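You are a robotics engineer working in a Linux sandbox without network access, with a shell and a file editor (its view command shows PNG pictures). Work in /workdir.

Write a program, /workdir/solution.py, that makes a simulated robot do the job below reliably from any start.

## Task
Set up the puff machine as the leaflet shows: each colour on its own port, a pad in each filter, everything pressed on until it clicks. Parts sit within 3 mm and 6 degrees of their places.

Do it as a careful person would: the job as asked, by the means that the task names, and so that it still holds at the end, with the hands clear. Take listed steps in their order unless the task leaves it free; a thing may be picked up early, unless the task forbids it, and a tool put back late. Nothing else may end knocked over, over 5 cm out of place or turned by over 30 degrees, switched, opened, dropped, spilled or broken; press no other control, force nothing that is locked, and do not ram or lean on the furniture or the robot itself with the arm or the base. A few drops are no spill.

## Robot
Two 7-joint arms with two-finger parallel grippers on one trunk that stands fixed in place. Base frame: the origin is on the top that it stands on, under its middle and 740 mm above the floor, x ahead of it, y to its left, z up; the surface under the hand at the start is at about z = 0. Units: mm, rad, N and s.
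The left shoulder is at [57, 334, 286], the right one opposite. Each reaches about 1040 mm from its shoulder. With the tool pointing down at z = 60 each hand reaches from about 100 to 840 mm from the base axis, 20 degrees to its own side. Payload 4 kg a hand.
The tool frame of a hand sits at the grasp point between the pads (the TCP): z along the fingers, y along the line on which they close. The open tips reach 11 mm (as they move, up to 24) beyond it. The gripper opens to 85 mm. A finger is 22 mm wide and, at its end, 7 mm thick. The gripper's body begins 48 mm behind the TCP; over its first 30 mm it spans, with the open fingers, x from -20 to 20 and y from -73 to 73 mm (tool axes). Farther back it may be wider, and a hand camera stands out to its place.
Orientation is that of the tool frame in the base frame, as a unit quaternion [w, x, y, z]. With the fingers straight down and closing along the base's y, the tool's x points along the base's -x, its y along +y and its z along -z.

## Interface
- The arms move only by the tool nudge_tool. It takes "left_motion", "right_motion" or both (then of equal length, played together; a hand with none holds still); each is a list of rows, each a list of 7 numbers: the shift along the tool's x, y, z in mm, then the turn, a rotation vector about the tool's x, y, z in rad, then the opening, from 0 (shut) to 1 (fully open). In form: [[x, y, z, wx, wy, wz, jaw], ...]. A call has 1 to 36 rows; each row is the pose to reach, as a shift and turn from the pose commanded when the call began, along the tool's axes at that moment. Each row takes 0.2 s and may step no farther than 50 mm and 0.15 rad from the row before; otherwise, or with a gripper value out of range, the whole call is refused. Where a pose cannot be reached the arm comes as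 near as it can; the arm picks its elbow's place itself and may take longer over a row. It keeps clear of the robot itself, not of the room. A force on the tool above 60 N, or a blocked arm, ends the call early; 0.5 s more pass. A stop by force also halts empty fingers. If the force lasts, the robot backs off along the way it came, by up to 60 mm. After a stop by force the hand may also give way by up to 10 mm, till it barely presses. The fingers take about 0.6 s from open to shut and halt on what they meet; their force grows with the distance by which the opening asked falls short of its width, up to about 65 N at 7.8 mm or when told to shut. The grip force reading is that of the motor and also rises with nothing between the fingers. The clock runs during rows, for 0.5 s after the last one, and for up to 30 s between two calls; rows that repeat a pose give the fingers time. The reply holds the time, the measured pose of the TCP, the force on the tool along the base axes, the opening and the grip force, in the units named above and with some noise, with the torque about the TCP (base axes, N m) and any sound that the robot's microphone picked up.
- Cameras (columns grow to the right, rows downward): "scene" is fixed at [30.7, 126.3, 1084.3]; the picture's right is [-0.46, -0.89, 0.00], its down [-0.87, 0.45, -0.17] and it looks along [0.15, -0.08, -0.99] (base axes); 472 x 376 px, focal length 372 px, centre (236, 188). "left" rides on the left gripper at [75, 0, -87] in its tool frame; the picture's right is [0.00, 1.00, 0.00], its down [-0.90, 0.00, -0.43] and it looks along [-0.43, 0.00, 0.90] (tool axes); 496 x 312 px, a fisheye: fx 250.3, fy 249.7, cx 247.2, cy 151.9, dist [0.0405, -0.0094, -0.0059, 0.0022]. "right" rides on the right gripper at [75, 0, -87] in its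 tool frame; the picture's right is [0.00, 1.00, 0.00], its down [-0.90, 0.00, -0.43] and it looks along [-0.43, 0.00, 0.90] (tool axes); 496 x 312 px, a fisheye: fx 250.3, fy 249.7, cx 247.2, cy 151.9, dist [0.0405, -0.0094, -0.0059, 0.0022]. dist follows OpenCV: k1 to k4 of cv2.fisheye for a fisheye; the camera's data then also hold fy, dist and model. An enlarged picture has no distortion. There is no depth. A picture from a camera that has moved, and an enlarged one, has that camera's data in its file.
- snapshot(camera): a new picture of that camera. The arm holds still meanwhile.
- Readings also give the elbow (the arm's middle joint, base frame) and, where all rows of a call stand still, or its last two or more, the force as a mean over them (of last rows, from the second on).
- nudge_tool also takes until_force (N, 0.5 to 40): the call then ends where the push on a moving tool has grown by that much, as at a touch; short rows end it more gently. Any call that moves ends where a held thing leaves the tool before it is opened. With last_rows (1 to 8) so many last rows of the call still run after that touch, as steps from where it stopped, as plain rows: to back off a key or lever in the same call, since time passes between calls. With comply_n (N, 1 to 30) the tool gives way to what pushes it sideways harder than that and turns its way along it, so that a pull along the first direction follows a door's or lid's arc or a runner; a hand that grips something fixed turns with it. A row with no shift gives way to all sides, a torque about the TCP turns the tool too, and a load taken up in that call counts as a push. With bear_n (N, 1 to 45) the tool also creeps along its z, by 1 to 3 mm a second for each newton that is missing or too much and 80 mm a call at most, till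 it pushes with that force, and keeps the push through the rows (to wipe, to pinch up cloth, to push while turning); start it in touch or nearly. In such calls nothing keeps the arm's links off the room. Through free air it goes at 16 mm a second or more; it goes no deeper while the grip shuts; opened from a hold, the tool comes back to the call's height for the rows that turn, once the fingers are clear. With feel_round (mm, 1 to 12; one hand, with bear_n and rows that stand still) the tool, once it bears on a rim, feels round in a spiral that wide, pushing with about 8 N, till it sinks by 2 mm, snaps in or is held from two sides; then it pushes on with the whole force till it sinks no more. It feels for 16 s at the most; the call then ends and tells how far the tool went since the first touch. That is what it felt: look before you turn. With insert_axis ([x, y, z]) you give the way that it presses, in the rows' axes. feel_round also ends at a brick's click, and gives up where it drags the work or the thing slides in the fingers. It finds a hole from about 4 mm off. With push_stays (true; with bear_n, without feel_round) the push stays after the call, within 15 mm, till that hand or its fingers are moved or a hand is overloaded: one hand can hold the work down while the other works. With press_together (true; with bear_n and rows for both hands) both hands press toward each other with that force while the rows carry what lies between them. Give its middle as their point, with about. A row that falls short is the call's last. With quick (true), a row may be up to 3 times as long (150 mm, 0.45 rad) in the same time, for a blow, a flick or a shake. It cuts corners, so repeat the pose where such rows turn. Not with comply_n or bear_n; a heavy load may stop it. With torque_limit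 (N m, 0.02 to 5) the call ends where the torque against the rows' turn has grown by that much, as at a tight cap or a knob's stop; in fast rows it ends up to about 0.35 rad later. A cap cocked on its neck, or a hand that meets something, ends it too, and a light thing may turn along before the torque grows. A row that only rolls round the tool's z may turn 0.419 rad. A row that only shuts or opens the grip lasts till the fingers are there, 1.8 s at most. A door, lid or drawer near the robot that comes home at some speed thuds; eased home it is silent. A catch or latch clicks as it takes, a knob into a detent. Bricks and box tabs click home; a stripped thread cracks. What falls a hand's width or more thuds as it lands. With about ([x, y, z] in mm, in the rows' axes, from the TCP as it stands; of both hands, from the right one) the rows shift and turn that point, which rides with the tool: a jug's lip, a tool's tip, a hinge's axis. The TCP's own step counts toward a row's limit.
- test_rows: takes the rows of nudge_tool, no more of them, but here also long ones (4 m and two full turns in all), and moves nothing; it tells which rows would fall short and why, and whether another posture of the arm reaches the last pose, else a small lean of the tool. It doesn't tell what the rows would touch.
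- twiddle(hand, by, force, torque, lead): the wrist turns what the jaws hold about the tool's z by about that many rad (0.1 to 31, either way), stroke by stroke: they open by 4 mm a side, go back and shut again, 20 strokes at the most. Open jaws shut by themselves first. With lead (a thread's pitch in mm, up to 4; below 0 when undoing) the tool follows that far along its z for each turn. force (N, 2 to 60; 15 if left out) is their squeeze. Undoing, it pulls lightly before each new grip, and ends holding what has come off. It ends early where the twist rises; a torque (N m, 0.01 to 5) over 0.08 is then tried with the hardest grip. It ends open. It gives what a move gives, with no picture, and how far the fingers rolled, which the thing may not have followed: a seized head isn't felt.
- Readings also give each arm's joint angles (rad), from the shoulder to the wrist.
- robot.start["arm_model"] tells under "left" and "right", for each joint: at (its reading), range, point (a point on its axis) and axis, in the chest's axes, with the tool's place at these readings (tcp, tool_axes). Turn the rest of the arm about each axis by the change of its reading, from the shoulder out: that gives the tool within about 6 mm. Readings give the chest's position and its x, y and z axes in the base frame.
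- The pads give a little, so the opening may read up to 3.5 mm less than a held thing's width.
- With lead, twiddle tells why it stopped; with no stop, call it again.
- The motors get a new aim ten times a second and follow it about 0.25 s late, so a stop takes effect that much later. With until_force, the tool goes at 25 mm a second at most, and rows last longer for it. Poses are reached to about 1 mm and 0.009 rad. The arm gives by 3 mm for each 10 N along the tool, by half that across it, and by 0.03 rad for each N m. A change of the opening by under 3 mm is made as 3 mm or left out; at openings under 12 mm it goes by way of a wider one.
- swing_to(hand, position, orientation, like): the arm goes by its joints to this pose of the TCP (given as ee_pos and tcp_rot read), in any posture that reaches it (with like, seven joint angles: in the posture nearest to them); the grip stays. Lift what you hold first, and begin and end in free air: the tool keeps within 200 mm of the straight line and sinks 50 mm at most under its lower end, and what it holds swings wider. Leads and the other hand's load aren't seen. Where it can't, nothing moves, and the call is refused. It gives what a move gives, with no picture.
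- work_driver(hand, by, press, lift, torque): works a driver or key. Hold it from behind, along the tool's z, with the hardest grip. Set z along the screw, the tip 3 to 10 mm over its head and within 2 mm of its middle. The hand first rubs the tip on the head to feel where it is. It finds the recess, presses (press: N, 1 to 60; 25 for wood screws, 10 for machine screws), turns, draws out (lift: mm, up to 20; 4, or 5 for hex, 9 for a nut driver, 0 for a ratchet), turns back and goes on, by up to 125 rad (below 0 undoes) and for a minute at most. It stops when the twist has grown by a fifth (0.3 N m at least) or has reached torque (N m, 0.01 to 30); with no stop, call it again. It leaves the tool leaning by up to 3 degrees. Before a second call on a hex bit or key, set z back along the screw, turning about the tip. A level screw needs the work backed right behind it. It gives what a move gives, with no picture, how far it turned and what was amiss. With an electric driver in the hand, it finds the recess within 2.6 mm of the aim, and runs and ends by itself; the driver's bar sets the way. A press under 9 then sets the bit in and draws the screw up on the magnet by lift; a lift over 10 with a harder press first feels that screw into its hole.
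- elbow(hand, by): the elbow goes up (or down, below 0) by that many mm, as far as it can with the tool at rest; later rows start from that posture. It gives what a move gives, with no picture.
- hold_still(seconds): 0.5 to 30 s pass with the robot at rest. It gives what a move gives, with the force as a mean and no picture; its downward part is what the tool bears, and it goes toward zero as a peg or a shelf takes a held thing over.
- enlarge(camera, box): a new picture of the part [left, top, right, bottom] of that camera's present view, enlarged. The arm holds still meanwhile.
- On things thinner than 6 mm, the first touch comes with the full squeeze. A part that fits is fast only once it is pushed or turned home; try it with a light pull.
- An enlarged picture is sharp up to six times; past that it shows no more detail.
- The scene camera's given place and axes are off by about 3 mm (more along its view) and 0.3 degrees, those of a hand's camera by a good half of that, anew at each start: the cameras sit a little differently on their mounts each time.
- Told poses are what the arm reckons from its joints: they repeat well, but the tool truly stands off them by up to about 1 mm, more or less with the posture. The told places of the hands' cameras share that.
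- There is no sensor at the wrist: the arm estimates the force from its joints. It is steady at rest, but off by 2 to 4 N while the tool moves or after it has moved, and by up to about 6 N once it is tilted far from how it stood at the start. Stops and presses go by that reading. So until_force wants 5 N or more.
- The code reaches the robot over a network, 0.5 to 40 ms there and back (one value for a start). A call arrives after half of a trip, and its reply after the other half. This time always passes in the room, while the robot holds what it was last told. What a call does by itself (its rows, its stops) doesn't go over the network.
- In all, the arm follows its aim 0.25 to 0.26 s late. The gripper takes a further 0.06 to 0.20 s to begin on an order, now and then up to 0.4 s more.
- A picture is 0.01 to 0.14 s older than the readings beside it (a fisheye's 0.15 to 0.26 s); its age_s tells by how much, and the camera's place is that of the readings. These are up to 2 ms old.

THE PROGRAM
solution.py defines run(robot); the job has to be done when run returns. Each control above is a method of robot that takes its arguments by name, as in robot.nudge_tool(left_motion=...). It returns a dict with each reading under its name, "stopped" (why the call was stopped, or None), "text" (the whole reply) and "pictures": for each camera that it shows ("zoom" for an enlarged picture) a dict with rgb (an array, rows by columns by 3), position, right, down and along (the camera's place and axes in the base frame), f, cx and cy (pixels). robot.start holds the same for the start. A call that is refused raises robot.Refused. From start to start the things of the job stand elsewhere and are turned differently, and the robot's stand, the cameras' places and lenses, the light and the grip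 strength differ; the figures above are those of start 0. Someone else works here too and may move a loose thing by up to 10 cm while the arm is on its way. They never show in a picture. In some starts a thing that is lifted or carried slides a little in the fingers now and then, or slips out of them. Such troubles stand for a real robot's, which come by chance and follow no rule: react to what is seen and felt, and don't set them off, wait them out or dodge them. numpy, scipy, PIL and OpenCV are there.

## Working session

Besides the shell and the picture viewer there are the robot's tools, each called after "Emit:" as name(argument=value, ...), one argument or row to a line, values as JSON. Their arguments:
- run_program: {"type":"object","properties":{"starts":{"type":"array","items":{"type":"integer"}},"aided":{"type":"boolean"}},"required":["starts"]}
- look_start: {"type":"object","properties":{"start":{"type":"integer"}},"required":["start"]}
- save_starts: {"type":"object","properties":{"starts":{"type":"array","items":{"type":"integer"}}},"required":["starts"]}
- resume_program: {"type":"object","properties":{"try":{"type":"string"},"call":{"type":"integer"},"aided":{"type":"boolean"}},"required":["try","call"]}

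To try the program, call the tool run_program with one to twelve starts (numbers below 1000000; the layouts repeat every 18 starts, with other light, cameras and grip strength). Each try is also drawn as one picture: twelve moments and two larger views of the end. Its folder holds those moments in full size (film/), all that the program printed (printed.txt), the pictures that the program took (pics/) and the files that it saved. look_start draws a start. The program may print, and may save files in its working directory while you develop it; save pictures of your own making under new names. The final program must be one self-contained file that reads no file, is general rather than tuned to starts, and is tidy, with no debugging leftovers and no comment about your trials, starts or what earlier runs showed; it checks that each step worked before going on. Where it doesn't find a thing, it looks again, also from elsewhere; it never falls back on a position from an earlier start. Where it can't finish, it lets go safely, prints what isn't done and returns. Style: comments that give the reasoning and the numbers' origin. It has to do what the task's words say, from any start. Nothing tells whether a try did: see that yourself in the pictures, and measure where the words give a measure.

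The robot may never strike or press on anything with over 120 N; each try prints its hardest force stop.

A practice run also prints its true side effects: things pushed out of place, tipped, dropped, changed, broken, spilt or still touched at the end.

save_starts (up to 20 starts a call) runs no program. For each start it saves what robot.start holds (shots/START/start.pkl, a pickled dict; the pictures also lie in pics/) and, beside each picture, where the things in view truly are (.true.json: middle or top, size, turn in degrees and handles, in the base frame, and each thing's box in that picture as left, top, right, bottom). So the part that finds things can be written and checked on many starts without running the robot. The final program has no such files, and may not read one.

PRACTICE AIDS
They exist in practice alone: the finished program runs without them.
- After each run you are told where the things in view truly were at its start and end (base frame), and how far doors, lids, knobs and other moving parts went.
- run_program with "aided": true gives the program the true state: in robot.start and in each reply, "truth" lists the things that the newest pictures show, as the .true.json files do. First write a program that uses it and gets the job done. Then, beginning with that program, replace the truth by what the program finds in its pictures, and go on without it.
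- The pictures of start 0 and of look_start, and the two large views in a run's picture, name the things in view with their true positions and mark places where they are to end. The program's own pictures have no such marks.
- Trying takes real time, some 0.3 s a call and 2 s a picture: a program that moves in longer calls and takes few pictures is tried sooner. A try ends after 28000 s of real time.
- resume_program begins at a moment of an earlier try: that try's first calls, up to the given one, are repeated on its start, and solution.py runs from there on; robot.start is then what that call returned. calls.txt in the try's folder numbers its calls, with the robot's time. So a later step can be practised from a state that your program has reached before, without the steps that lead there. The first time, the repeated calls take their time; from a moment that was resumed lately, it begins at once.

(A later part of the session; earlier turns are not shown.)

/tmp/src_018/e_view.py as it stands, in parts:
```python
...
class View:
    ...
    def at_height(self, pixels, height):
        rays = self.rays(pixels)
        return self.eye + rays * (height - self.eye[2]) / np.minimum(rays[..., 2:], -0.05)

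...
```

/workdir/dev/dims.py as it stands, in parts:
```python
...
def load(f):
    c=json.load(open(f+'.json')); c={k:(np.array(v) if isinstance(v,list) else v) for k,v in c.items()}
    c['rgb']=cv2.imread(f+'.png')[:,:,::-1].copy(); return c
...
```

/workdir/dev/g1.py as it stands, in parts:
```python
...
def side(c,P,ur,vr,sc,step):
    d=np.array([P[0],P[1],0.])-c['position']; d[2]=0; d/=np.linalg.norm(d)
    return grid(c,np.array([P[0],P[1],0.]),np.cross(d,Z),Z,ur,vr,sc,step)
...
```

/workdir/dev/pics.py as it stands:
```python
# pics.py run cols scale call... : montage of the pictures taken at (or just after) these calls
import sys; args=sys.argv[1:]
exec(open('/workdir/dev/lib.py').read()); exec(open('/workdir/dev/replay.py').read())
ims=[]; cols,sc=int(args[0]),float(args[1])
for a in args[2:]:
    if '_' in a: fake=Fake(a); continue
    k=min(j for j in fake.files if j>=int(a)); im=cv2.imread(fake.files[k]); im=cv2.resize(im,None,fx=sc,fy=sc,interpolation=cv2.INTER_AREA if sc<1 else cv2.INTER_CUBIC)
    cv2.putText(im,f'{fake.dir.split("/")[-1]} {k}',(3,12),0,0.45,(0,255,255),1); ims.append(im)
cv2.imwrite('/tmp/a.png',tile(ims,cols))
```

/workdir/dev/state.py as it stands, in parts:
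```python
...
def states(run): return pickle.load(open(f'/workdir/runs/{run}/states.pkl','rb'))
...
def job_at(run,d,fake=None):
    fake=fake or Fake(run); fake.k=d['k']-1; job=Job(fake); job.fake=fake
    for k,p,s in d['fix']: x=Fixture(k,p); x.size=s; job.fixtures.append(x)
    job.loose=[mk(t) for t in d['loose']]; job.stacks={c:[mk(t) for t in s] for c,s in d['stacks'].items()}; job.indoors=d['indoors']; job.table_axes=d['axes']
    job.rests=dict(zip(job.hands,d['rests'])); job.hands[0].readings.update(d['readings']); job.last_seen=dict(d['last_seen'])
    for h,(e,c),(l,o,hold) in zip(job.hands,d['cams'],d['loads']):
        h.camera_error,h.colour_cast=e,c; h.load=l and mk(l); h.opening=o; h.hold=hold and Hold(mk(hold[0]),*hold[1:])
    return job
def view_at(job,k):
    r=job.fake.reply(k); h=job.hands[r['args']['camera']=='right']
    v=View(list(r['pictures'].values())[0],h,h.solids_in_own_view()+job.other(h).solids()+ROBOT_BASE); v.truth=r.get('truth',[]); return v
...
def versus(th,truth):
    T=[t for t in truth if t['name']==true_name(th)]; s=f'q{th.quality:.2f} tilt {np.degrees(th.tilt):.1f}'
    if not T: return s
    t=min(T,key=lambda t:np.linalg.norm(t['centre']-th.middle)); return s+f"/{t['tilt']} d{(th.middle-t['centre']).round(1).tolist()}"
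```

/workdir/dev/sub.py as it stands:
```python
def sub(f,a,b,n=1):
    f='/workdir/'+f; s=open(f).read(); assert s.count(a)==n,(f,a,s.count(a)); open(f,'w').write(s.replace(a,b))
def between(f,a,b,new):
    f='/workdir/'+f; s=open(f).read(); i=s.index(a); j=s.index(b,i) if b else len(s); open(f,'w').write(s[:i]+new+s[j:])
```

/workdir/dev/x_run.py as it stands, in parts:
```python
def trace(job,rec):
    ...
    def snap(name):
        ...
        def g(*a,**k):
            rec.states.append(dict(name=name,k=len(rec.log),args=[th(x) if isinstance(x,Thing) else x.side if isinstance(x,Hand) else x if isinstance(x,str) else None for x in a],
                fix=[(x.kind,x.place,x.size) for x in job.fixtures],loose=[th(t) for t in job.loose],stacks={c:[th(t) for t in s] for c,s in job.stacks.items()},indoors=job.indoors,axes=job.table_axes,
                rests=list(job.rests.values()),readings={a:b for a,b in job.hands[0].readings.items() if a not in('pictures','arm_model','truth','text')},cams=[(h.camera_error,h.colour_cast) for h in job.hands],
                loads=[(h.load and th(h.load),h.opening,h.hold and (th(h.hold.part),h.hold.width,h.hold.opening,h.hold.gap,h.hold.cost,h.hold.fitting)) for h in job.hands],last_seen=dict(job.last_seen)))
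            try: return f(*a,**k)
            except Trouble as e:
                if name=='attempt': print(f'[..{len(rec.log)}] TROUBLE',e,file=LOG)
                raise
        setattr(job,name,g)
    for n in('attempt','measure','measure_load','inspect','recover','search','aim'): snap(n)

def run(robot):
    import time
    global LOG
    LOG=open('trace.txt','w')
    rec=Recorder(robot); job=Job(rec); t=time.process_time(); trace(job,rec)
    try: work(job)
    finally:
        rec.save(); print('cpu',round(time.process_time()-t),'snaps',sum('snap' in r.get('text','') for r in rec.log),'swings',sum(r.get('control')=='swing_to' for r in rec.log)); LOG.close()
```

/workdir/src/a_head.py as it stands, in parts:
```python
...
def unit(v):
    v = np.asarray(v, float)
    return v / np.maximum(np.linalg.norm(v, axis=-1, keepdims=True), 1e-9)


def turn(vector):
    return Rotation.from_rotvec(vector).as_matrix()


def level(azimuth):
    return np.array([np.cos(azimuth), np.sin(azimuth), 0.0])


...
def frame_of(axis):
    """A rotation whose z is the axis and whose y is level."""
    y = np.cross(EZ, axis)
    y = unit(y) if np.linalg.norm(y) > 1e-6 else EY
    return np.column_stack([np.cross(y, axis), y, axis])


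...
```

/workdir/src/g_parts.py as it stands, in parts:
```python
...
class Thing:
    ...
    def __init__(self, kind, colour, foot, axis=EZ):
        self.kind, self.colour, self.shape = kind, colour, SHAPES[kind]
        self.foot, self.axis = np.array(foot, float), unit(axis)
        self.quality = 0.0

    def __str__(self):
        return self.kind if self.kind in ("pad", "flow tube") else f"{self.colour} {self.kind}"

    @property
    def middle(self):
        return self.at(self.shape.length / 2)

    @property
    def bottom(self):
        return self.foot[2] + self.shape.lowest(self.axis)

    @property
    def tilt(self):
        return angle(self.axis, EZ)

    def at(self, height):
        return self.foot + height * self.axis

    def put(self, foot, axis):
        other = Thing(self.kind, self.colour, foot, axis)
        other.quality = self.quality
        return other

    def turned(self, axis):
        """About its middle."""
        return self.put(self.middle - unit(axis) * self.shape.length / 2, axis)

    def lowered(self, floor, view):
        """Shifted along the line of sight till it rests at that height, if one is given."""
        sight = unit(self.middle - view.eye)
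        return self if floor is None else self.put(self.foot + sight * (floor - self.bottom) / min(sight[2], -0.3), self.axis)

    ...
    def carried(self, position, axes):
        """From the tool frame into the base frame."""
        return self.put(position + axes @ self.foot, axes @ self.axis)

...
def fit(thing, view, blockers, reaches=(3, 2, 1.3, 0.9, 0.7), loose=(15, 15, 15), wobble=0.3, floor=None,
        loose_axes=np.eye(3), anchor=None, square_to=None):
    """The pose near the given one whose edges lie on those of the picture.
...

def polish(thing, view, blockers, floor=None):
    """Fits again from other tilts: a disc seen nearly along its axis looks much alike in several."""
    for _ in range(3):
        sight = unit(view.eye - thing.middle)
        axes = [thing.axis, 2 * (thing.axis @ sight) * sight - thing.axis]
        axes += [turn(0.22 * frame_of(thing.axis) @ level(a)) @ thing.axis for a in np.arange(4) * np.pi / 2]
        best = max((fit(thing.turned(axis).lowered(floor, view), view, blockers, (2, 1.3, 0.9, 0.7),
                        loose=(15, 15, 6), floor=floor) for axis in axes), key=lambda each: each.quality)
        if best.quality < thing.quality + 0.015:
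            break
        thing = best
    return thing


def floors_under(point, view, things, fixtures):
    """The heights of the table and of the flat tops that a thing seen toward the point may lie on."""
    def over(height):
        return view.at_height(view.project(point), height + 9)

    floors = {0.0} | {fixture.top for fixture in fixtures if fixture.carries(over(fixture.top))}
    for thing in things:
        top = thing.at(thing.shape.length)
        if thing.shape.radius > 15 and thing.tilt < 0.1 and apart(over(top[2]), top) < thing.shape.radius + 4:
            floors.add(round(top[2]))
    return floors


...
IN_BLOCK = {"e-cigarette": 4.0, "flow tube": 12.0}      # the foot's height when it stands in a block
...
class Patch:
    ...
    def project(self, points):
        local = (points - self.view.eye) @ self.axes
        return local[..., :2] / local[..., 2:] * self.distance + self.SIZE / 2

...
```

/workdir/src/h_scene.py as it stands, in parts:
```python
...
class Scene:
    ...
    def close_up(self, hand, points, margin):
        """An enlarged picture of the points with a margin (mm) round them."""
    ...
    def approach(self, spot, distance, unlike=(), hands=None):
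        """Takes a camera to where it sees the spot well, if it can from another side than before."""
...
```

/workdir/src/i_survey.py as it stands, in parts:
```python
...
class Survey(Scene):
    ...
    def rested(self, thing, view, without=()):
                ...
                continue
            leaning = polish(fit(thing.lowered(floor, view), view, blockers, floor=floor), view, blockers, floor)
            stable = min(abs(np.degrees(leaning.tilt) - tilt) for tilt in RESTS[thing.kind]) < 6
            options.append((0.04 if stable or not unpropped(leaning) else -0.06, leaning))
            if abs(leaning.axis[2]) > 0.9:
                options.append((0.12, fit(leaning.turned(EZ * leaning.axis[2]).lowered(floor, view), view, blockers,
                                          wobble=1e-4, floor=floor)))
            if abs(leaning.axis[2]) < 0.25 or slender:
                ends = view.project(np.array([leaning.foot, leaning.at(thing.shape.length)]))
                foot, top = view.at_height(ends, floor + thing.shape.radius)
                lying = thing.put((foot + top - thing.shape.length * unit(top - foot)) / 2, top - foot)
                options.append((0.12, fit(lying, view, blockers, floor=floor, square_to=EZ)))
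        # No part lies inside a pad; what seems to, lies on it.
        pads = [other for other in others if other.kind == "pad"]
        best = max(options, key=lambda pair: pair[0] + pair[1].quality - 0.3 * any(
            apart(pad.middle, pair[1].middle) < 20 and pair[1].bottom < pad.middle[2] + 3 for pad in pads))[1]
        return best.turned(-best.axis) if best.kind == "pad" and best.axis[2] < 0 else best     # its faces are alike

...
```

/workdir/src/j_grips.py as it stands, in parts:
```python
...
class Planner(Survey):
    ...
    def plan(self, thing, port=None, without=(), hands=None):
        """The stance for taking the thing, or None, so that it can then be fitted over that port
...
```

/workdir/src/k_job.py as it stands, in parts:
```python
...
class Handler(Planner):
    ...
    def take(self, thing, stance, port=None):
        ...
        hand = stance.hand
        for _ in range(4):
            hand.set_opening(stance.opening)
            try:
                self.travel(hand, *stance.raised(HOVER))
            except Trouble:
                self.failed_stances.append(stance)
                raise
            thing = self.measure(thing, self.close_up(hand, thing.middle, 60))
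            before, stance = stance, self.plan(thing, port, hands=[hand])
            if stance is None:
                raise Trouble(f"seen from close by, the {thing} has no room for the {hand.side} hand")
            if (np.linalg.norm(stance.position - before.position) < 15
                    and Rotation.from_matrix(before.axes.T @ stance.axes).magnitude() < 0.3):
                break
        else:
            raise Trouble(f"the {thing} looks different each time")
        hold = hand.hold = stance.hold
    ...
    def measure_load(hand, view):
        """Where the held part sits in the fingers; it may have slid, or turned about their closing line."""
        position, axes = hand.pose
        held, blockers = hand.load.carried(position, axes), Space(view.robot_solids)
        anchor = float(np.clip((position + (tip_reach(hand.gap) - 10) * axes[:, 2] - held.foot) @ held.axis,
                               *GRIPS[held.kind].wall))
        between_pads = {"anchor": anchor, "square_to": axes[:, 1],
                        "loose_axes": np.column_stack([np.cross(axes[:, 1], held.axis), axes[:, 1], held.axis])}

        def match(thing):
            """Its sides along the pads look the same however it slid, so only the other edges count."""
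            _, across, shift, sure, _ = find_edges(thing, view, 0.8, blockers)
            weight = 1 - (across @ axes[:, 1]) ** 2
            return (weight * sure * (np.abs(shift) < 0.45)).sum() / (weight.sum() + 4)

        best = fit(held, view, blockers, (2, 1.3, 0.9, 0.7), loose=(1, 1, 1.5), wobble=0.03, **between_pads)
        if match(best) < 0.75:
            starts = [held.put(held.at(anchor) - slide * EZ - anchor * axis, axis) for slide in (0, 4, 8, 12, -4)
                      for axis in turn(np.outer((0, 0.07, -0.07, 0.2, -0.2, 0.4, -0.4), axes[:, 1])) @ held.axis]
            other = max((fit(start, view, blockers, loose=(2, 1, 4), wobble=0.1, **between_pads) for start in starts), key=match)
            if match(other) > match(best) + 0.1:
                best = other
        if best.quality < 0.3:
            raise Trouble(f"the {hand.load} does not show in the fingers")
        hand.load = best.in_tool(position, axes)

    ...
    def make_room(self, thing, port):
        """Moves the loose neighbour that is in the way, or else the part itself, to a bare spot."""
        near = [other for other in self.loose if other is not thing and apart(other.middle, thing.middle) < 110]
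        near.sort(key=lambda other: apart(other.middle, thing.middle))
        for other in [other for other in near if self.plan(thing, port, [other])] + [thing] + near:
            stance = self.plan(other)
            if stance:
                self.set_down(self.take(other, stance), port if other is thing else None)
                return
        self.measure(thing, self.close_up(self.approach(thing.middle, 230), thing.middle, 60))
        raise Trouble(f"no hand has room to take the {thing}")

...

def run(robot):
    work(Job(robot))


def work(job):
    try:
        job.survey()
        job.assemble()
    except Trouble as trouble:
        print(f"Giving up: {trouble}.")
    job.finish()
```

```bash
cd /workdir; cat > /tmp/e.py <<'E'
exec(open('/workdir/dev/sub.py').read())
between('src/g_parts.py','def polish(','def floors_under','''def polish(thing, view, blockers, floor=None):
    """Fits again from other starts: a disc seen nearly along its axis looks much alike in several
    tilts, and a slender part's sides match wherever along them it lies."""
    for _ in range(3):
        if thing.kind in IN_BLOCK:
            starts = [thing.put(thing.at(slide), thing.axis) for slide in (0, -4, 4, -8, 8, -12, 12, -16, 16)]
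        else:
            sight = unit(view.eye - thing.middle)
            axes = [thing.axis, 2 * (thing.axis @ sight) * sight - thing.axis]
            axes += [turn(0.22 * frame_of(thing.axis) @ level(a)) @ thing.axis for a in np.arange(4) * np.pi / 2]
            starts = [thing.turned(axis) for axis in axes]
        best = max((fit(start.lowered(floor, view), view, blockers, (2, 1.3, 0.9, 0.7), loose=(15, 15, 6), floor=floor)
                    for start in starts), key=lambda each: each.quality)
        if best.quality < thing.quality + 0.015:
            break
        thing = best
    return thing


''')
f='src/k_job.py'
sub(f,"self.close_up(hand, thing.middle, 60))\n            before","self.close_up(hand, thing.ends, 50))\n            before")
sub(f,"self.close_up(self.approach(thing.middle, 230), thing.middle, 60)","self.close_up(self.approach(thing.middle, 230), thing.ends, 50)")
sub('src/g_parts.py','''    @property
    def bottom(self):''','''    @property
    def ends(self):
        return np.array([self.foot, self.at(self.shape.length)])

    @property
    def bottom(self):''')
sub('src/i_survey.py','''                ends = view.project(np.array([leaning.foot, leaning.at(thing.shape.length)]))
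                foot, top = view.at_height(ends, floor + thing.shape.radius)
''','''                foot, top = view.at_height(view.project(leaning.ends), floor + thing.shape.radius)
''')
f='dev/x_run.py'
sub(f,'''                if name=='attempt': print(f'[..{len(rec.log)}] TROUBLE',e,file=LOG)
''','''                if name in('attempt','clear_away','recover'):
                    print(f'[..{len(rec.log)}] TROUBLE',e,file=LOG); rec.troubles.append(str(e)[:25])
                    if len(rec.troubles)>13 or rec.troubles[-4:]==[rec.troubles[-1]]*4: raise Abort(e)
''')
sub(f,"for n in('attempt','measure',","for n in('attempt','clear_away','measure',")
sub(f,"    try: work(job)\n","    rec.troubles=[]\n    try: work(job)\n    except Abort as e: print('ABORTED',e)\n")
sub(f,"def run(robot):","class Abort(Exception): pass\ndef run(robot):")
E
python /tmp/e.py; python dev/build.py dev/x_log.py dev/x_run.py; python -c "import solution"
```

```text
(no output)
```

Emit:
run_program(
  starts=[1,2,3,5],
  aided=true,
)

```text
start 1: the program ran to its end; ended at 662 s after 376 calls; force stops 0; side effects: pr tube is still touched; picture: runs/019_start1/film.png
truly, at the start (base frame, mm): filter pad middle [367.0, 121.0, 7.0], turned 73.0 degrees; filter pad middle [381.0, -150.0, 7.0], turned -52.0 degrees; green filter cup middle [262.0, 101.0, 15.0], turned 151.0 degrees; green filter cover middle [155.0, -447.0, 15.0], turned 128.0 degrees; green seal middle [248.0, -354.0, 10.0], turned 156.0 degrees; green e-cigarette middle [300.0, 270.0, 56.0], turned -90.0 degrees; red filter cup middle [367.0, -194.0, 15.0], turned 25.0 degrees; red filter cover middle [158.0, -12.0, 15.0], turned 11.0 degrees; red seal middle [361.0, 112.0, 23.0], turned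 179.0 degrees; red e-cigarette middle [289.0, -392.0, 56.0], turned -92.0 degrees; flow tube middle [287.0, -437.0, 58.0], turned -92.0 degrees; puff machine leaflet middle [584.0, -68.0, 133.0], turned -82.0 degrees; parts block middle [290.0, -347.0, 12.0], turned -92.0 degrees; parts block middle [300.0, 225.0, 12.0], turned -90.0 degrees
truly, at the end (base frame, mm): filter pad middle [265.0, 28.0, 75.0], turned 98.0 degrees; filter pad middle [264.0, -58.0, 75.0], turned -26.0 degrees; green filter cup middle [265.0, 28.0, 59.0], turned 91.0 degrees; green filter cover middle [265.0, 28.0, 83.0], turned 128.0 degrees; green seal middle [248.0, -354.0, 10.0], turned 156.0 degrees; green e-cigarette middle [300.0, 270.0, 56.0], turned -90.0 degrees; red filter cup middle [265.0, -58.0, 59.0], turned 45.0 degrees; red filter cover middle [264.0, -58.0, 83.0], turned -9.0 degrees; red seal middle [264.0, -58.0, 101.0], turned 30.0 degrees; red e-cigarette middle [473.0, 349.0, 5.0], turned 0.0 degrees; flow tube middle [287.0, -437.0, 142.0], turned -92.0 degrees; parts block middle [290.0, -347.0, 12.0], turned -92.0 degrees
[211] set down red seal at [476. 350.   9.]
Trying again: the fingers shut to 0.0 mm on the green cover.
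Trying again: the green cover is no longer where it was.
Trying again: seen from close by, the green seal has no room for the left hand.
[360] set down red e-cigarette at [475. 350.  17.]
Trying again: the left hand has no clear way to [625. 350. 113.].
Trying again: the left hand has no clear way to [625. 350. 113.].
Trying again: the left hand has no clear way to [625. 350. 113.].
ABORTED the left hand has no clear way to [625. 350. 113.]
cpu 110 snaps 5 swings 22

start 2: the program ran to its end; ended at 881 s after 505 calls; force stops 0; side effects: none; picture: runs/019_start2/film.png
truly, at the start (base frame, mm): filter pad middle [810.0, 112.0, 7.0], turned 59.0 degrees; filter pad middle [196.0, 82.0, 7.0], turned 126.0 degrees; green filter cup middle [722.0, -94.0, 15.0], turned 15.0 degrees; green filter cover middle [532.0, 208.0, 15.0], turned -65.0 degrees; green seal middle [596.0, -22.0, 9.0], turned 82.0 degrees; green e-cigarette middle [910.0, 7.0, 56.0], turned 174.0 degrees; red filter cup middle [646.0, 109.0, 15.0], turned 165.0 degrees; red filter cover middle [916.0, -159.0, 15.0], turned 156.0 degrees; red seal middle [706.0, 56.0, 9.0], turned 43.0 degrees; red e-cigarette middle [209.0, -109.0, 56.0], turned -155.0 degrees; flow tube middle [168.0, -128.0, 58.0], turned -155.0 degrees; puff machine leaflet middle [602.0, -278.0, 133.0], turned 169.0 degrees; parts block middle [249.0, -90.0, 12.0], turned -155.0 degrees
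truly, at the end (base frame, mm): green filter cup middle [628.0, 35.0, 59.0], turned 29.0 degrees; green filter cover middle [628.0, 35.0, 83.0], turned -80.0 degrees; green seal middle [610.0, -21.0, 13.0], turned 36.0 degrees; green e-cigarette middle [910.0, 7.0, 56.0], turned 174.0 degrees; red filter cup middle [542.0, 35.0, 59.0], turned 178.0 degrees; red filter cover middle [543.0, 35.0, 83.0], turned 138.0 degrees; red seal middle [543.0, 35.0, 102.0], turned 17.0 degrees; red e-cigarette middle [209.0, -109.0, 56.0], turned -155.0 degrees; flow tube middle [168.0, -128.0, 58.0], turned -155.0 degrees; puff machine leaflet middle [602.0, -278.0, 133.0], turned 169.0 degrees; parts block middle [865.0, 12.0, 12.0], turned 174.0 degrees; parts block middle [249.0, -90.0, 12.0], turned -155.0 degrees
[133] set down red seal at [375. 226.   9.]
Trying again: the fingers shut to 22.0 mm on the green seal.
Trying again: the fingers shut to 22.3 mm on the green seal.
Trying again: the red seal can't be fitted as it sits in the fingers.
[339] set down red seal at [375. 201.  12.]
Trying again: the fingers shut to 22.3 mm on the green seal.
Trying again: the fingers shut to 21.6 mm on the green seal.
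Trying again: the fingers shut to 22.3 mm on the green seal.
   stop: 424 stopped in row 1 (left hand): the held thing left the tool; the commanded pose is now the measured one
Trying again: the fingers shut to 22.3 mm on the green seal.
Trying again: the fingers shut to 22.0 mm on the green seal.
Trying again: the fingers shut to 22.3 mm on the green seal.
Trying again: the fingers shut to 22.0 mm on the green seal.
Trying again: the fingers shut to 22.0 mm on the green seal.
Trying again: the fingers shut to 22.3 mm on the green seal.
   stop: 490 stopped in row 1 (left hand): the held thing left the tool; the commanded pose is now the measured one
   stop: 491 stopped in row 4 (left hand): the held thing left the tool; the commanded pose is now the measured one
Trying again: lifting the green seal was stopped: stopped in row 4 (left hand): the held thing left the tool; the commanded pose is now the measured one.
[493..500] search ('seal', 'green')
ABORTED seen from close by, the green seal has no room for the right hand
cpu 151 snaps 5 swings 12

start 3: the program ran to its end; ended at 684 s after 441 calls; force stops 0; side effects: none; picture: runs/019_start3/film.png
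truly, at the start (base frame, mm): filter pad middle [508.0, 16.0, 7.0], turned 128.0 degrees; filter pad middle [211.0, -300.0, 7.0], turned 155.0 degrees; green filter cup middle [516.0, 65.0, 15.0], turned 172.0 degrees; green filter cover middle [465.0, -137.0, 15.0], turned -27.0 degrees; green seal middle [420.0, -368.0, 10.0], turned 90.0 degrees; green e-cigarette middle [274.0, 344.0, 56.0], turned -69.0 degrees; red filter cup middle [474.0, -30.0, 15.0], turned -39.0 degrees; red filter cover middle [219.0, -57.0, 15.0], turned -161.0 degrees; red seal middle [283.0, 428.0, 9.0], turned 29.0 degrees; red e-cigarette middle [342.0, -364.0, 56.0], turned -96.0 degrees; flow tube middle [337.0, -409.0, 58.0], turned -96.0 degrees; parts block middle [290.0, 302.0, 12.0], turned -69.0 degrees; parts block middle [348.0, -320.0, 12.0], turned -96.0 degrees; puff machine leaflet middle [659.0, -39.0, 133.0], turned -90.0 degrees
truly, at the end (base frame, mm): filter pad middle [316.0, -7.0, 75.0], turned 109.0 degrees; filter pad middle [315.0, 77.0, 75.0], turned 125.0 degrees; green filter cup middle [315.0, 78.0, 59.0], turned 177.0 degrees; green filter cover middle [315.0, 78.0, 83.0], turned 33.0 degrees; green seal middle [315.0, 78.0, 101.0], turned -159.0 degrees; green e-cigarette middle [315.0, 78.0, 152.0], turned -67.0 degrees; red filter cup middle [315.0, -8.0, 59.0], turned -3.0 degrees; red filter cover middle [315.0, -8.0, 83.0], turned -155.0 degrees; red seal middle [315.0, -8.0, 101.0], turned 47.0 degrees; red e-cigarette middle [315.0, -8.0, 152.0], turned -104.0 degrees; flow tube middle [315.0, -84.0, 90.0], turned -83.0 degrees
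cpu 94 snaps 9 swings 21

start 5: the program ran to its end; ended at 839 s after 497 calls; force stops 0; side effects: none; picture: runs/019_start5/film.png
truly, at the start (base frame, mm): filter pad middle [112.0, 200.0, 7.0], turned 67.0 degrees; filter pad middle [184.0, -181.0, 7.0], turned 121.0 degrees; green filter cup middle [435.0, -23.0, 15.0], turned 33.0 degrees; green filter cover middle [437.0, 99.0, 15.0], turned 138.0 degrees; green seal middle [324.0, -67.0, 9.0], turned -49.0 degrees; green e-cigarette middle [331.0, 403.0, 56.0], turned -98.0 degrees; red filter cup middle [232.0, -46.0, 15.0], turned -169.0 degrees; red filter cover middle [440.0, 310.0, 15.0], turned -153.0 degrees; red seal middle [171.0, 192.0, 9.0], turned 0.0 degrees; red e-cigarette middle [292.0, -265.0, 56.0], turned -82.0 degrees; flow tube middle [298.0, -310.0, 58.0], turned -82.0 degrees; puff machine leaflet middle [611.0, 167.0, 133.0], turned -83.0 degrees; parts block middle [325.0, 359.0, 12.0], turned -98.0 degrees; parts block middle [285.0, -221.0, 12.0], turned -82.0 degrees
truly, at the end (base frame, mm): green filter cover middle [315.0, 178.0, 83.0], turned 172.0 degrees; green seal middle [315.0, 177.0, 101.0], turned 37.0 degrees; red filter cover middle [315.0, 92.0, 83.0], turned -158.0 degrees; red seal middle [315.0, 92.0, 101.0], turned -23.0 degrees; red e-cigarette middle [315.0, 92.0, 153.0], turned -101.0 degrees; flow tube middle [315.0, 16.0, 90.0], turned -32.0 degrees
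Trying again: the fingers shut to 14.4 mm on the green seal.
Trying again: the green seal is no longer where it was.
[328..335] search ('seal', 'green')
Trying again: the fingers shut to 21.1 mm on the green seal.
[358] set down green seal at [ 425. -125.   10.]
cpu 114 snaps 9 swings 18
```

```bash
cd /workdir; sed -n '/green seal/,$p' runs/019_start1/trace.txt | tail -22 | cut -c1-200; echo; grep "green seal\|red seal" runs/019_start2/trace.txt | cut -c1-200 | head -30; echo; tail -32 runs/019_start5/trace.txt | cut -c1-240
```

```text
  [304] inspect green cover q0.77 tilt 1/0 d[-0.2, 0.5, -0.6] [-0.7  1.2 -0.4] [265.0, 28.0, 83.0]
[281..306] done ('cover', 'green') t 527.9
  [311] seen red seal q0.81 tilt 90/90 d[1.2, -0.8, 0.4]
  [306] took red seal left slant 60.1 lean 30 gap 16.3 open 35 cost 5.0 foot [-19.7   0.   32.2]
  [320] load slant 60.2 foot [-20.9  -0.9  31.9] gap 16.3 red seal q0.60 tilt 0/0 d[1.1, -0.4, 0.9]
  [317] aim lean 60 socket-port [0.1 0.6]
  [321] touch at [-0.3 -0.  13.5] 
  [322] touch at [ 0.1 -0.7  6.8] 
  [330] press 13.9:-2(-2,0) 5.2:-2(-1,0) 5.1:2(-2,1) 5.0:6(-1,1) 5.0:7(-1,-0) 4.7:12(-1,2) 4.5:15(-1,2) 3.7:17(-2,2) 3.6:21(-2,3) 1.2:19(-0,3) -0.1:21(-1,4)*
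  [341] inspect red seal q0.50 tilt 3/2 d[0.9, -0.9, -0.5] [-0.1 -0.8 -0.3] [264.0, -58.0, 101.0]
[306..343] done ('seal', 'red') t 583.1
  [347] seen green seal q0.89 tilt 90/90 d[1.7, -0.7, -0.6]
[..347] TROUBLE seen from close by, the green seal has no room for the left hand
  [354] seen red e-cigarette q0.52 tilt 1/0 d[-1.0, -0.5, -0.0]
  [348] took red e-cigarette right slant -44.8 lean 46 gap 9.7 open 25 cost 5.0 foot [57.2  0.  77. ]
[348..365] done ('seal', 'green') t 632.0
  [371] seen flow tube q0.74 tilt 0/0 d[1.1, 0.0, 0.0]
  [365] took flow tube left slant -60.0 lean 60 gap 22.0 open 38 cost 4.3 foot [74.4  0.  62.8]
[..377] TROUBLE the left hand has no clear way to [625. 350. 113.]
[..377] TROUBLE the left hand has no clear way to [625. 350. 113.]
[..377] TROUBLE the left hand has no clear way to [625. 350. 113.]
[..377] TROUBLE the left hand has no clear way to [625. 350. 113.]

   red seal q0.84 tilt 90/90 d[-1.7, 0.5, 0.4]
   green seal q0.89 tilt 90/90 d[0.2, -1.1, 0.4]
  [127] seen red seal q0.88 tilt 90/90 d[-0.0, -0.9, 0.4]
  [123] took red seal left slant -90.3 lean 5 gap 15.8 open 35 cost 6.3 foot [21.   0.  22.1]
  [143] seen green seal q0.86 tilt 90/90 d[-1.4, -0.2, 0.4]
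[..148] TROUBLE the fingers shut to 22.0 mm on the green seal
  [154] seen green seal q0.80 tilt 90/90 d[-0.1, -0.7, 0.4]
[..159] TROUBLE the fingers shut to 22.3 mm on the green seal
  [328] seen red seal q0.82 tilt 90/90 d[-0.3, -1.0, 0.4]
  [324] took red seal left slant -90.0 lean 10 gap 15.8 open 35 cost 7.0 foot [21.6  0.  21.4]
  [338] load slant -112.6 foot [22.4 -0.2 13.6] gap 15.8 red seal q0.48 tilt 23/1 d[-1.4, 3.1, -2.7]
[..338] TROUBLE the red seal can't be fitted as it sits in the fingers
  [348] seen red seal q0.84 tilt 90/90 d[-0.3, -1.7, -0.6]
  [344] took red seal left slant 59.8 lean 30 gap 15.5 open 35 cost 4.8 foot [-18.5   0.   32.4]
  [359] load slant 57.1 foot [-18.6  -0.8  34.4] gap 15.5 red seal q0.60 tilt 2/1 d[0.3, -1.8, 0.9]
  [381] inspect red seal q0.45 tilt 4/2 d[-0.5, -1.8, -0.9] [ 2.2 -1.2  0.3] [543.0, 35.0, 102.0]
  [388] seen green seal q0.83 tilt 90/90 d[-1.3, -0.3, 0.4]
[..393] TROUBLE the fingers shut to 22.3 mm on the green seal
  [399] seen green seal q0.86 tilt 90/90 d[0.6, -0.9, 0.4]
[..404] TROUBLE the fingers shut to 21.6 mm on the green seal
  [410] seen green seal q0.83 tilt 90/90 d[-1.4, -0.4, 0.4]
[..415] TROUBLE the fingers shut to 22.3 mm on the green seal
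  [421] seen green seal q0.80 tilt 90/90 d[0.3, -1.6, 0.4]
[..426] TROUBLE the fingers shut to 22.3 mm on the green seal
  [432] seen green seal q0.85 tilt 90/90 d[-2.4, -0.3, 0.4]
[..437] TROUBLE the fingers shut to 22.0 mm on the green seal
  [443] seen green seal q0.83 tilt 90/90 d[-0.1, -1.8, 0.4]
[..448] TROUBLE the fingers shut to 22.3 mm on the green seal
  [454] seen green seal q0.86 tilt 90/90 d[-1.5, -0.8, 0.4]
[..459] TROUBLE the fingers shut to 22.0 mm on the green seal

  [400] feel at [-1.8 -3.3  5.7] None
  [408] press 13.5:2(-1,-1) 4.8:-0(-2,-2) 4.1:4(-1,-1) 4.1:8(-1,-1) 3.9:13(-0,1) 3.6:17(-2,1) 2.7:19(-2,3) -0.5:19(-1,2)*
  [416] inspect green seal q0.56 tilt 1/1 d[-0.2, 2.2, 0.3] [-0.2  0.2  0.5] [315.0, 177.0, 101.0]
[364..418] done ('seal', 'green') t 720.1
  [423] seen red e-cigarette q0.74 tilt 1/0 d[-0.1, 0.3, -0.0]
  [418] took red e-cigarette right slant -15.3 lean 16 gap 9.8 open 25 cost 1.6 foot [16.9  0.  95.3]
  [432] load slant -15.4 foot [17.2 -0.6 95.7] gap 9.8 red e-cigarette q0.71 tilt 0/1 d[1.0, 0.1, -0.5]
  [429] aim lean 15 socket-port [ 0.8 -1.5]
  [435] press 19.4:2(0,-0) 0.7:5(2,0)*
  [433] touch at [ 0.4  0.5 19.4] 
  [434] touch at [0.5 0.3 0.7] 
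  [437] inspect red e-cigarette q0.92 tilt 0/0 d[-0.8, -0.0, -2.9] [-0.8 -1.4 -1.2] [315.0, 92.0, 153.0]
[418..439] done ('e-cigarette', 'red') t 754.7
  [444] seen green e-cigarette q0.84 tilt 1/0 d[-0.5, 2.3, -0.0]
  [439] took green e-cigarette left slant -14.9 lean 15 gap 9.8 open 25 cost 1.5 foot [17.5  0.  95.8]
  [453] load slant -15.3 foot [18.2 -1.8 96.1] gap 9.8 green e-cigarette q0.81 tilt 1/1 d[-0.7, 2.3, -0.5]
  [450] aim lean 15 socket-port [-0.5  0.2]
  [456] press 19.1:3(-0,-0) 0.3:8(-2,0)*
  [454] touch at [-0.6  0.  19.1] 
  [455] touch at [-0.1  0.   0.3] 
  [459] inspect green e-cigarette q0.90 tilt 0/0 d[-1.2, 2.2, -1.3] [-1.4  0.6 -0.6] [315.0, 178.0, 152.0]
[439..461] done ('e-cigarette', 'green') t 789.8
  [466] seen flow tube q0.82 tilt 1/0 d[1.1, 1.0, 0.0]
  [470] seen flow tube q0.78 tilt 1/0 d[1.4, 0.7, -0.0]
  [461] took flow tube right slant -15.1 lean 15 gap 21.4 open 38 cost 1.9 foot [19.1  0.  99.2]
  [479] load slant -14.1 foot [17.6  0.6 99.7] gap 21.4 flow tube q0.63 tilt 1/2 d[0.1, 0.1, -0.2]
  [476] aim lean 14 socket-port [ 0.4 -1.1]
  [482] press 16.6:-0(0,-0) 5.0:-6(-0,1) 5.0:-3(-1,1) 5.0:3(0,2) 4.9:7(-1,1) 4.9:11(-0,1) 4.6:14(-1,1) 4.1:18(-1,0) 3.8:20(-0,-0) 3.1:24(-1,-0) 2.9:26(-0,-1) -1.0:23(-2,0)*
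  [480] touch at [ 0.3  0.3 16.6] 
  [481] touch at [0.7 0.4 5. ] 
  [495] inspect flow tube q0.84 tilt 1/0 d[0.7, 1.0, -0.2] [ 1.2 -0.2 -0.5] [315.0, 16.0, 90.0]
[461..497] done ('flow tube', 'white') t 834.5
```

```bash
cd /workdir; cat > /tmp/t.py <<'E'
exec(open('/workdir/dev/state.py').read())
def show(s): return s and f"{s.hand.side} cost {s.cost:.1f} axis {s.hold.part.axis} foot {s.hold.part.foot} fitting {s.hold.fitting} lean {np.degrees(np.arccos(-s.axes[2,2])):.0f} open {s.opening}"
run='019_start1'
for d in states(run):
    if d['name']=='attempt' and d['k'] in(343,348):
        job=job_at(run,d); th=[t for t in job.loose if t.kind=='seal'][0]; print(th.middle,th.axis,[(f.kind,f.place) for f in job.fixtures if f.kind=='block'])
        for h in job.hands: print(h.side,show(job.plan(th,'green',hands=[h])),'|',show(job.plan(th,hands=[h])))
        print(job.indoors.min(0),job.indoors.max(0),[r[0] for r in job.rests.values()])
E
python /tmp/t.py | cut -c1-330; python dev/pics.py 3 0.8 019_start1 345 019_start2 337 143 019_start5 337 344 350;  grep -n "green seal" runs/019_start5/trace.txt | cut -c1-200 | head -20
```

```text
[ 248.59 -353.55    9.42] [ 0.41  0.91 -0.  ] [('block', array([300.5 , 224.  ,   1.57])), ('block', array([ 290.  , -346.  ,    1.54]))]
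left None | left cost 23.0 axis [0. 1. 0.] foot [ -6.  -12.5  21.6] fitting False lean 10 open 28.5
right None | None
[-160.   -680.99  -12.95] [714.76 587.52 307.1 ] [np.float64(0.9000000000000001), np.float64(-1.2)]
[ 249.72 -354.68    9.42] [0.41 0.91 0.  ] [('block', array([300.5 , 224.  ,   1.57])), ('block', array([ 290.  , -346.  ,    1.54]))]
left None | None
right None | None
[-160.   -680.99  -12.95] [714.76 587.52 307.1 ] [np.float64(0.9000000000000001), np.float64(-1.2)]
11:   green seal q0.92 tilt 90/90 d[-0.4, 3.0, 0.4]
75:  [317] seen green seal q0.90 tilt 90/90 d[-0.8, 2.6, 0.4]
76:[..322] TROUBLE the fingers shut to 14.4 mm on the green seal
77:[..327] TROUBLE the green seal is no longer where it was
78:  [340] seen green seal q0.82 tilt 90/90 d[-0.3, 2.9, -0.6]
79:[..345] TROUBLE the fingers shut to 21.1 mm on the green seal
80:  [352] seen green seal q0.85 tilt 90/90 d[0.4, 0.8, 0.4]
81:  [346] took green seal right slant -89.6 lean 20 gap 22.6 open 41 cost 5.3 foot [-6.  12.5 21.4]
83:  [369] seen green seal q0.90 tilt 90/90 d[-0.4, 2.6, 0.4]
84:  [364] took green seal left slant -75.1 lean 15 gap 16.8 open 35 cost 5.1 foot [21.8  0.  24.6]
85:  [378] load slant -69.6 foot [20.  -2.  27.7] gap 16.8 green seal q0.57 tilt 5/0 d[-3.1, -0.7, 1.5]
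86:  [381] load slant -69.6 foot [20.3 -2.2 28. ] gap 16.8 green seal q0.62 tilt 0/5 d[-3.0, -0.7, 0.9]
88:  [389] load slant -69.9 foot [19.8 -1.6 27.6] gap 18.7 green seal q0.80 tilt 0/9 d[-3.0, -1.2, 0.7]
90:  [397] load slant -70.1 foot [19.5 -1.2 27.4] gap 18.7 green seal q0.79 tilt 0/10 d[-3.2, -1.4, 1.4]
102:  [416] inspect green seal q0.56 tilt 1/1 d[-0.2, 2.2, 0.3] [-0.2  0.2  0.5] [315.0, 177.0, 101.0]
```

View /tmp/a.png

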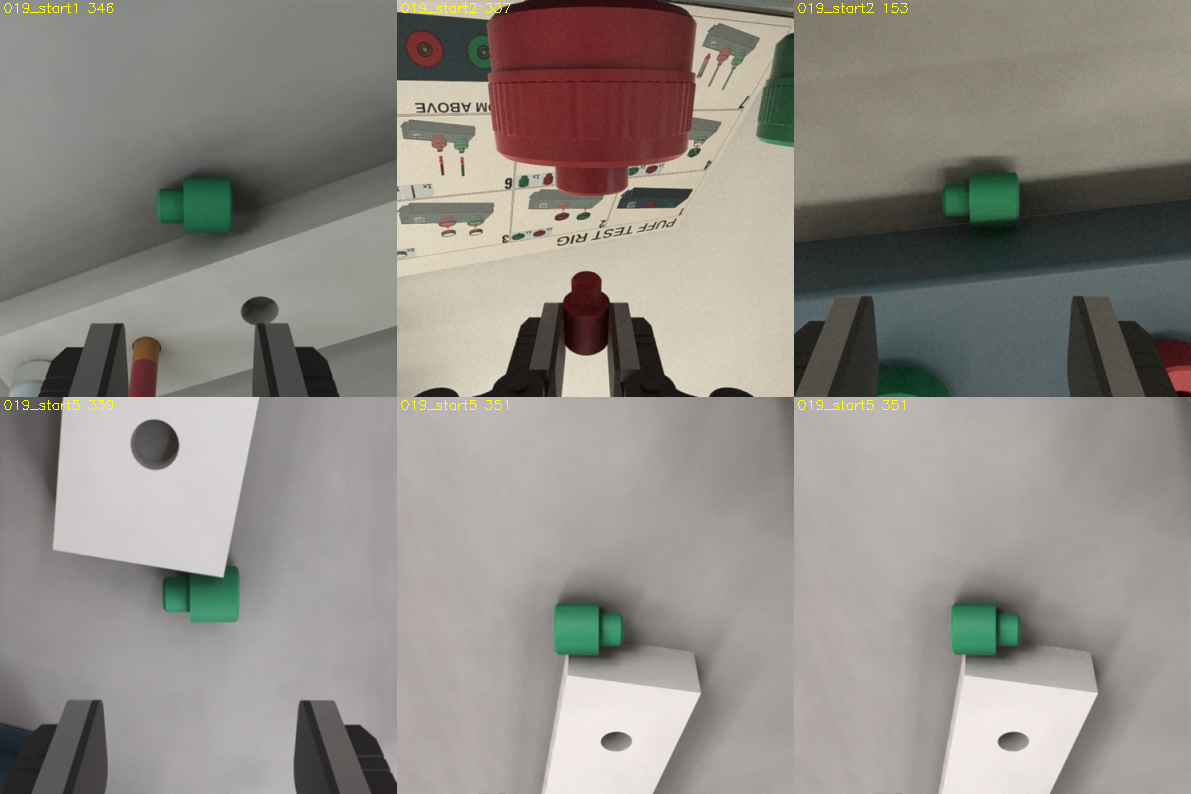

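```bash
cd /workdir; cat > dev/mlstat.py <<'E'
import sys; args=sys.argv[1:]
exec(open('/workdir/dev/state.py').read())
sl=lambda p:np.degrees(np.arctan2(p.axis[0],-p.axis[2]))
kinds=args[0].split(',')
for run in sorted(r.split('/')[-2] for a in args[1:] for r in glob.glob(f'/workdir/runs/{a}*/states.pkl')):
    last=None
    for d in states(run):
        if d['name']=='attempt': last=None
        if d['name']!='measure_load' or last: continue
        last=1; job=job_at(run,d); h=job.hands[d['args'][0]=='right']
        if h.load.kind[:3] not in kinds: continue
        v=view_at(job,d['k']-1); a=h.load; held=a.carried(*h.pose); b=versus(held,v.truth)
        job.debug=[]
        try: job.measure_load(h,v)
        except Trouble as e: print(run,d['k'],e); continue
        print(run[1:3]+run[9:],d['k'],h.side[0],a.kind[:4],f'{sl(a):.0f}',b[6:],'->',f'{sl(h.load)-sl(a):+.1f}',(h.load.middle-a.middle).round(1),versus(h.load.carried(*h.pose),v.truth),getattr(h,'dbg',''))
E
python - <<'E'
exec(open('/workdir/dev/sub.py').read())
sub('src/k_job.py','''        if match(best) < 0.75:
''','''        hand.dbg = [round(match(best), 2)]
        if match(best) < 0.75:
''')
sub('src/k_job.py','''            if match(other) > match(best) + 0.1:
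''','''            hand.dbg.append(round(match(other), 2))
            if match(other) > match(best) + 0.1:
''')
E
python dev/mlstat.py sea,e-c,flo 018 019 | sed 's/np.float64//g'; python dev/mlstat.py cup,pad,cov 019 | sed 's/np.float64//g' | awk '{print $1,$2,$4,$5,$(NF-8),$(NF-7),$(NF-6),$(NF-1),$NF}' | tr '\n' ';'
```

```text
181 737 l seal 60 tilt 0.2/1 d[-0.0, 0.1, 1.2] -> +0.2 [-1.2 -0.8 -0.3] q0.59 tilt 0.1/1 d[1.2, -0.2, 0.3] [(0.7), (0.7)]
181 773 r e-ci -15 tilt 0.1/0 d[-0.1, 0.2, -0.1] -> -0.1 [0.2 0.4 0.7] q0.81 tilt 0.0/0 d[-0.1, -0.1, -0.8] [(0.74), (0.79)]
181 797 r flow -15 tilt 0.5/1 d[0.5, -0.7, 0.2] -> +1.1 [-0.9 -0.3  0.5] q0.78 tilt 1.4/1 d[-0.3, -0.1, -0.1] [(0.85)]
182 429 l flow 0 tilt 0.1/1 d[0.5, -0.1, -0.3] -> -0.1 [ 0.4 -1.   0.4] q0.78 tilt 0.3/1 d[0.0, -1.0, -0.6] [(0.85)]
183 507 l seal 60 tilt 0.2/1 d[-0.1, 0.2, -0.4] -> +4.0 [-2.3 -1.4  0.8] q0.72 tilt 3.9/1 d[0.8, -0.9, -2.8] [(0.56), (0.78)]
183 544 r e-ci -15 tilt 0.2/0 d[1.1, 0.3, -0.3] -> +0.7 [-0.6  0.5  0.3] q0.78 tilt 0.9/0 d[0.6, -0.4, -0.5] [(0.72), (0.81)]
183 569 r flow -0 tilt 0.4/1 d[0.9, -0.5, 0.2] -> +0.2 [-0.1  0.5  0.2] q0.85 tilt 0.7/1 d[0.4, -0.8, -0.0] [(0.85)]
185 283 r seal 90 tilt 0.2/0 d[1.1, -0.4, 0.9] -> -3.4 [-2.   0.4  1.8] q0.73 tilt 3.5/0 d[0.1, 1.2, -1.2] [(0.56), (0.83)]
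185 321 l seal -75 tilt 0.1/0 d[-0.0, 0.1, -1.0] -> +3.8 [-2.6 -1.9  2. ] q0.61 tilt 4.0/0 d[-3.0, -1.0, 1.0] [(0.51), (0.72)]
185 357 l e-ci 15 tilt 0.3/1 d[-0.6, 0.9, 0.1] -> +1.4 [-1.1  0.5 -1.2] q0.79 tilt 1.2/1 d[-1.0, 2.3, 0.9] [(0.45), (0.87)]
185 528 l e-ci -15 tilt 0.2/0 d[-1.6, 1.3, -0.9] -> -0.7 [-0.5 -1.3  0.8] q0.87 tilt 0.7/0 d[-1.7, 2.8, -1.6] [(0.71), (0.85)]
185 712 r flow -15 tilt 0.1/1 d[1.2, 0.3, -0.2] -> +0.9 [-0.7  0.3  0.3] q0.71 tilt 1.0/1 d[0.5, -0.0, -0.3] [(0.76)]
191 320 l seal 60 tilt 0.1/0 d[-0.0, -0.0, 1.8] -> +0.1 [-1.2 -0.9 -0.2] q0.60 tilt 0.1/0 d[1.1, -0.4, 0.9] [(0.64), (0.71)]
192 338 l seal -90 tilt 0.1/1 d[-0.5, 0.3, -0.9] -> -22.6 [ 1.8 -0.2 -3. ] q0.48 tilt 22.5/1 d[-1.4, 3.1, -2.7] [(0.28), (0.7)]
192 359 l seal 60 tilt 0.3/1 d[0.1, -0.5, 2.0] -> -2.7 [-0.4 -0.8  1.5] q0.60 tilt 2.5/1 d[0.3, -1.8, 0.9] [(0.5), (0.65)]
193 291 l seal 60 tilt 0.0/0 d[-0.4, 0.3, -1.3] -> +0.2 [-1.1 -1.3 -0.3] q0.62 tilt 0.2/0 d[0.8, -0.5, -2.1] [(0.66), (0.69)]
193 328 r seal 60 tilt 0.2/2 d[1.1, -0.0, 2.1] -> -5.7 [-3.4 -0.6  2.8] q0.67 tilt 5.9/2 d[0.1, -0.2, -2.2] [(0.37), (0.65)]
193 370 r e-ci -15 tilt 0.4/1 d[-0.1, 0.3, 0.3] -> -0.1 [0.1 0.6 0.5] q0.82 tilt 0.4/1 d[0.3, -0.1, -0.1] [(0.77)]
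193 401 l e-ci -15 tilt 0.4/1 d[1.8, -0.4, -0.4] -> -1.7 [-0.2 -0.1 -3.8] q0.80 tilt 2.0/1 d[2.6, -0.2, 3.3] [(0.7), (0.86)]
193 428 r flow 0 tilt 0.1/1 d[1.5, 0.1, -0.2] -> -0.9 [ 0.7 -1.2 -0.2] q0.71 tilt 1.0/1 d[0.2, -0.4, 0.0] [(0.78)]
195 287 r seal 90 tilt 0.4/1 d[0.7, -0.5, 0.5] -> -0.7 [-2.6  0.3  2. ] q0.68 tilt 1.1/1 d[-0.5, 1.2, -2.1] [(0.59), (0.83)]
195 378 l seal -75 tilt 0.1/0 d[-0.2, -0.0, 0.7] -> +5.4 [-1.4 -2.   2. ] q0.57 tilt 5.5/0 d[-3.1, -0.7, 1.5] [(0.45), (0.67)]
195 432 r e-ci -15 tilt 0.2/1 d[1.0, -0.5, -0.1] -> -0.2 [ 0.2 -0.7  0.4] q0.71 tilt 0.3/1 d[1.0, 0.1, -0.5] [(0.74), (0.84)]
195 453 l e-ci -15 tilt 0.3/1 d[-1.4, 0.7, -0.0] -> -0.4 [ 0.3 -1.7  0.4] q0.81 tilt 0.7/1 d[-0.7, 2.3, -0.5] [(0.67), (0.76)]
195 479 r flow -15 tilt 0.3/2 d[0.2, 1.1, -0.1] -> +0.9 [-0.8  0.4  0.4] q0.63 tilt 1.2/2 d[0.1, 0.1, -0.2] [(0.74), (0.75)]
191 130 cup -0 -0.4 0.4] q0.83 -0.3] [(0.86)];191 159 cup -30 0.8] q0.68 tilt [(0.69), (0.69)];191 193 pad -0 -1. 0.2] q0.91 0.2] [(0.95)];191 232 pad 0 -1. 0.2] q0.91 -0.8] [(0.95)];191 253 cove 15 -0.6 0.4] q0.86 -0.5] [(0.92)];191 294 cove -30 -0.2 1.1] q0.85 -0.6] [(0.88)];192 173 cup -0 0.1 0.6] q0.86 -0.8] [(0.9)];192 207 cup 0 -0.9 0.8] q0.87 -1.0] [(0.89)];192 243 pad 0 -0.7 -0.2] q0.91 -0.6] [(0.94)];192 264 pad 15 1.6 -0.6] q0.89 0.1] [(0.91)];192 285 cove 30 0.7 1.1] q0.89 -0.7] [(0.94)];192 311 cove -0 -1.8 0.7] q0.89 -0.6] [(0.94)];193 132 cup 0 -0.2 0.6] q0.80 -1.1] [(0.87)];193 163 cup -30 1.2] q0.69 tilt [(0.71), (0.8)];193 194 pad -0 -0.1 0.5] q0.85 0.1] [(0.89)];193 214 pad -30 -0.2 0.8] q0.88 -0.6] [(0.86)];193 238 cove 0 -0.8 0.6] q0.89 -0.2] [(0.95)];193 265 cove -0 -1.9 0.5] q0.88 -0.7] [(0.93)];195 131 cup 15 -0.8 0.3] q0.77 -0.2] [(0.75)];195 160 cup -0 0.6 0.6] q0.81 -0.7] [(0.85)];195 192 pad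 0 1.6 0.5] q0.92 -0.2] [(0.95)];195 214 pad 15 0.4 0.4] q0.89 -0.3] [(0.92)];195 236 cove 15 1.2 0.2] q0.84 -0.7] [(0.89)];195 262 cove -0 0.3 0.8] q0.88 -1.2] [(0.93)];
```

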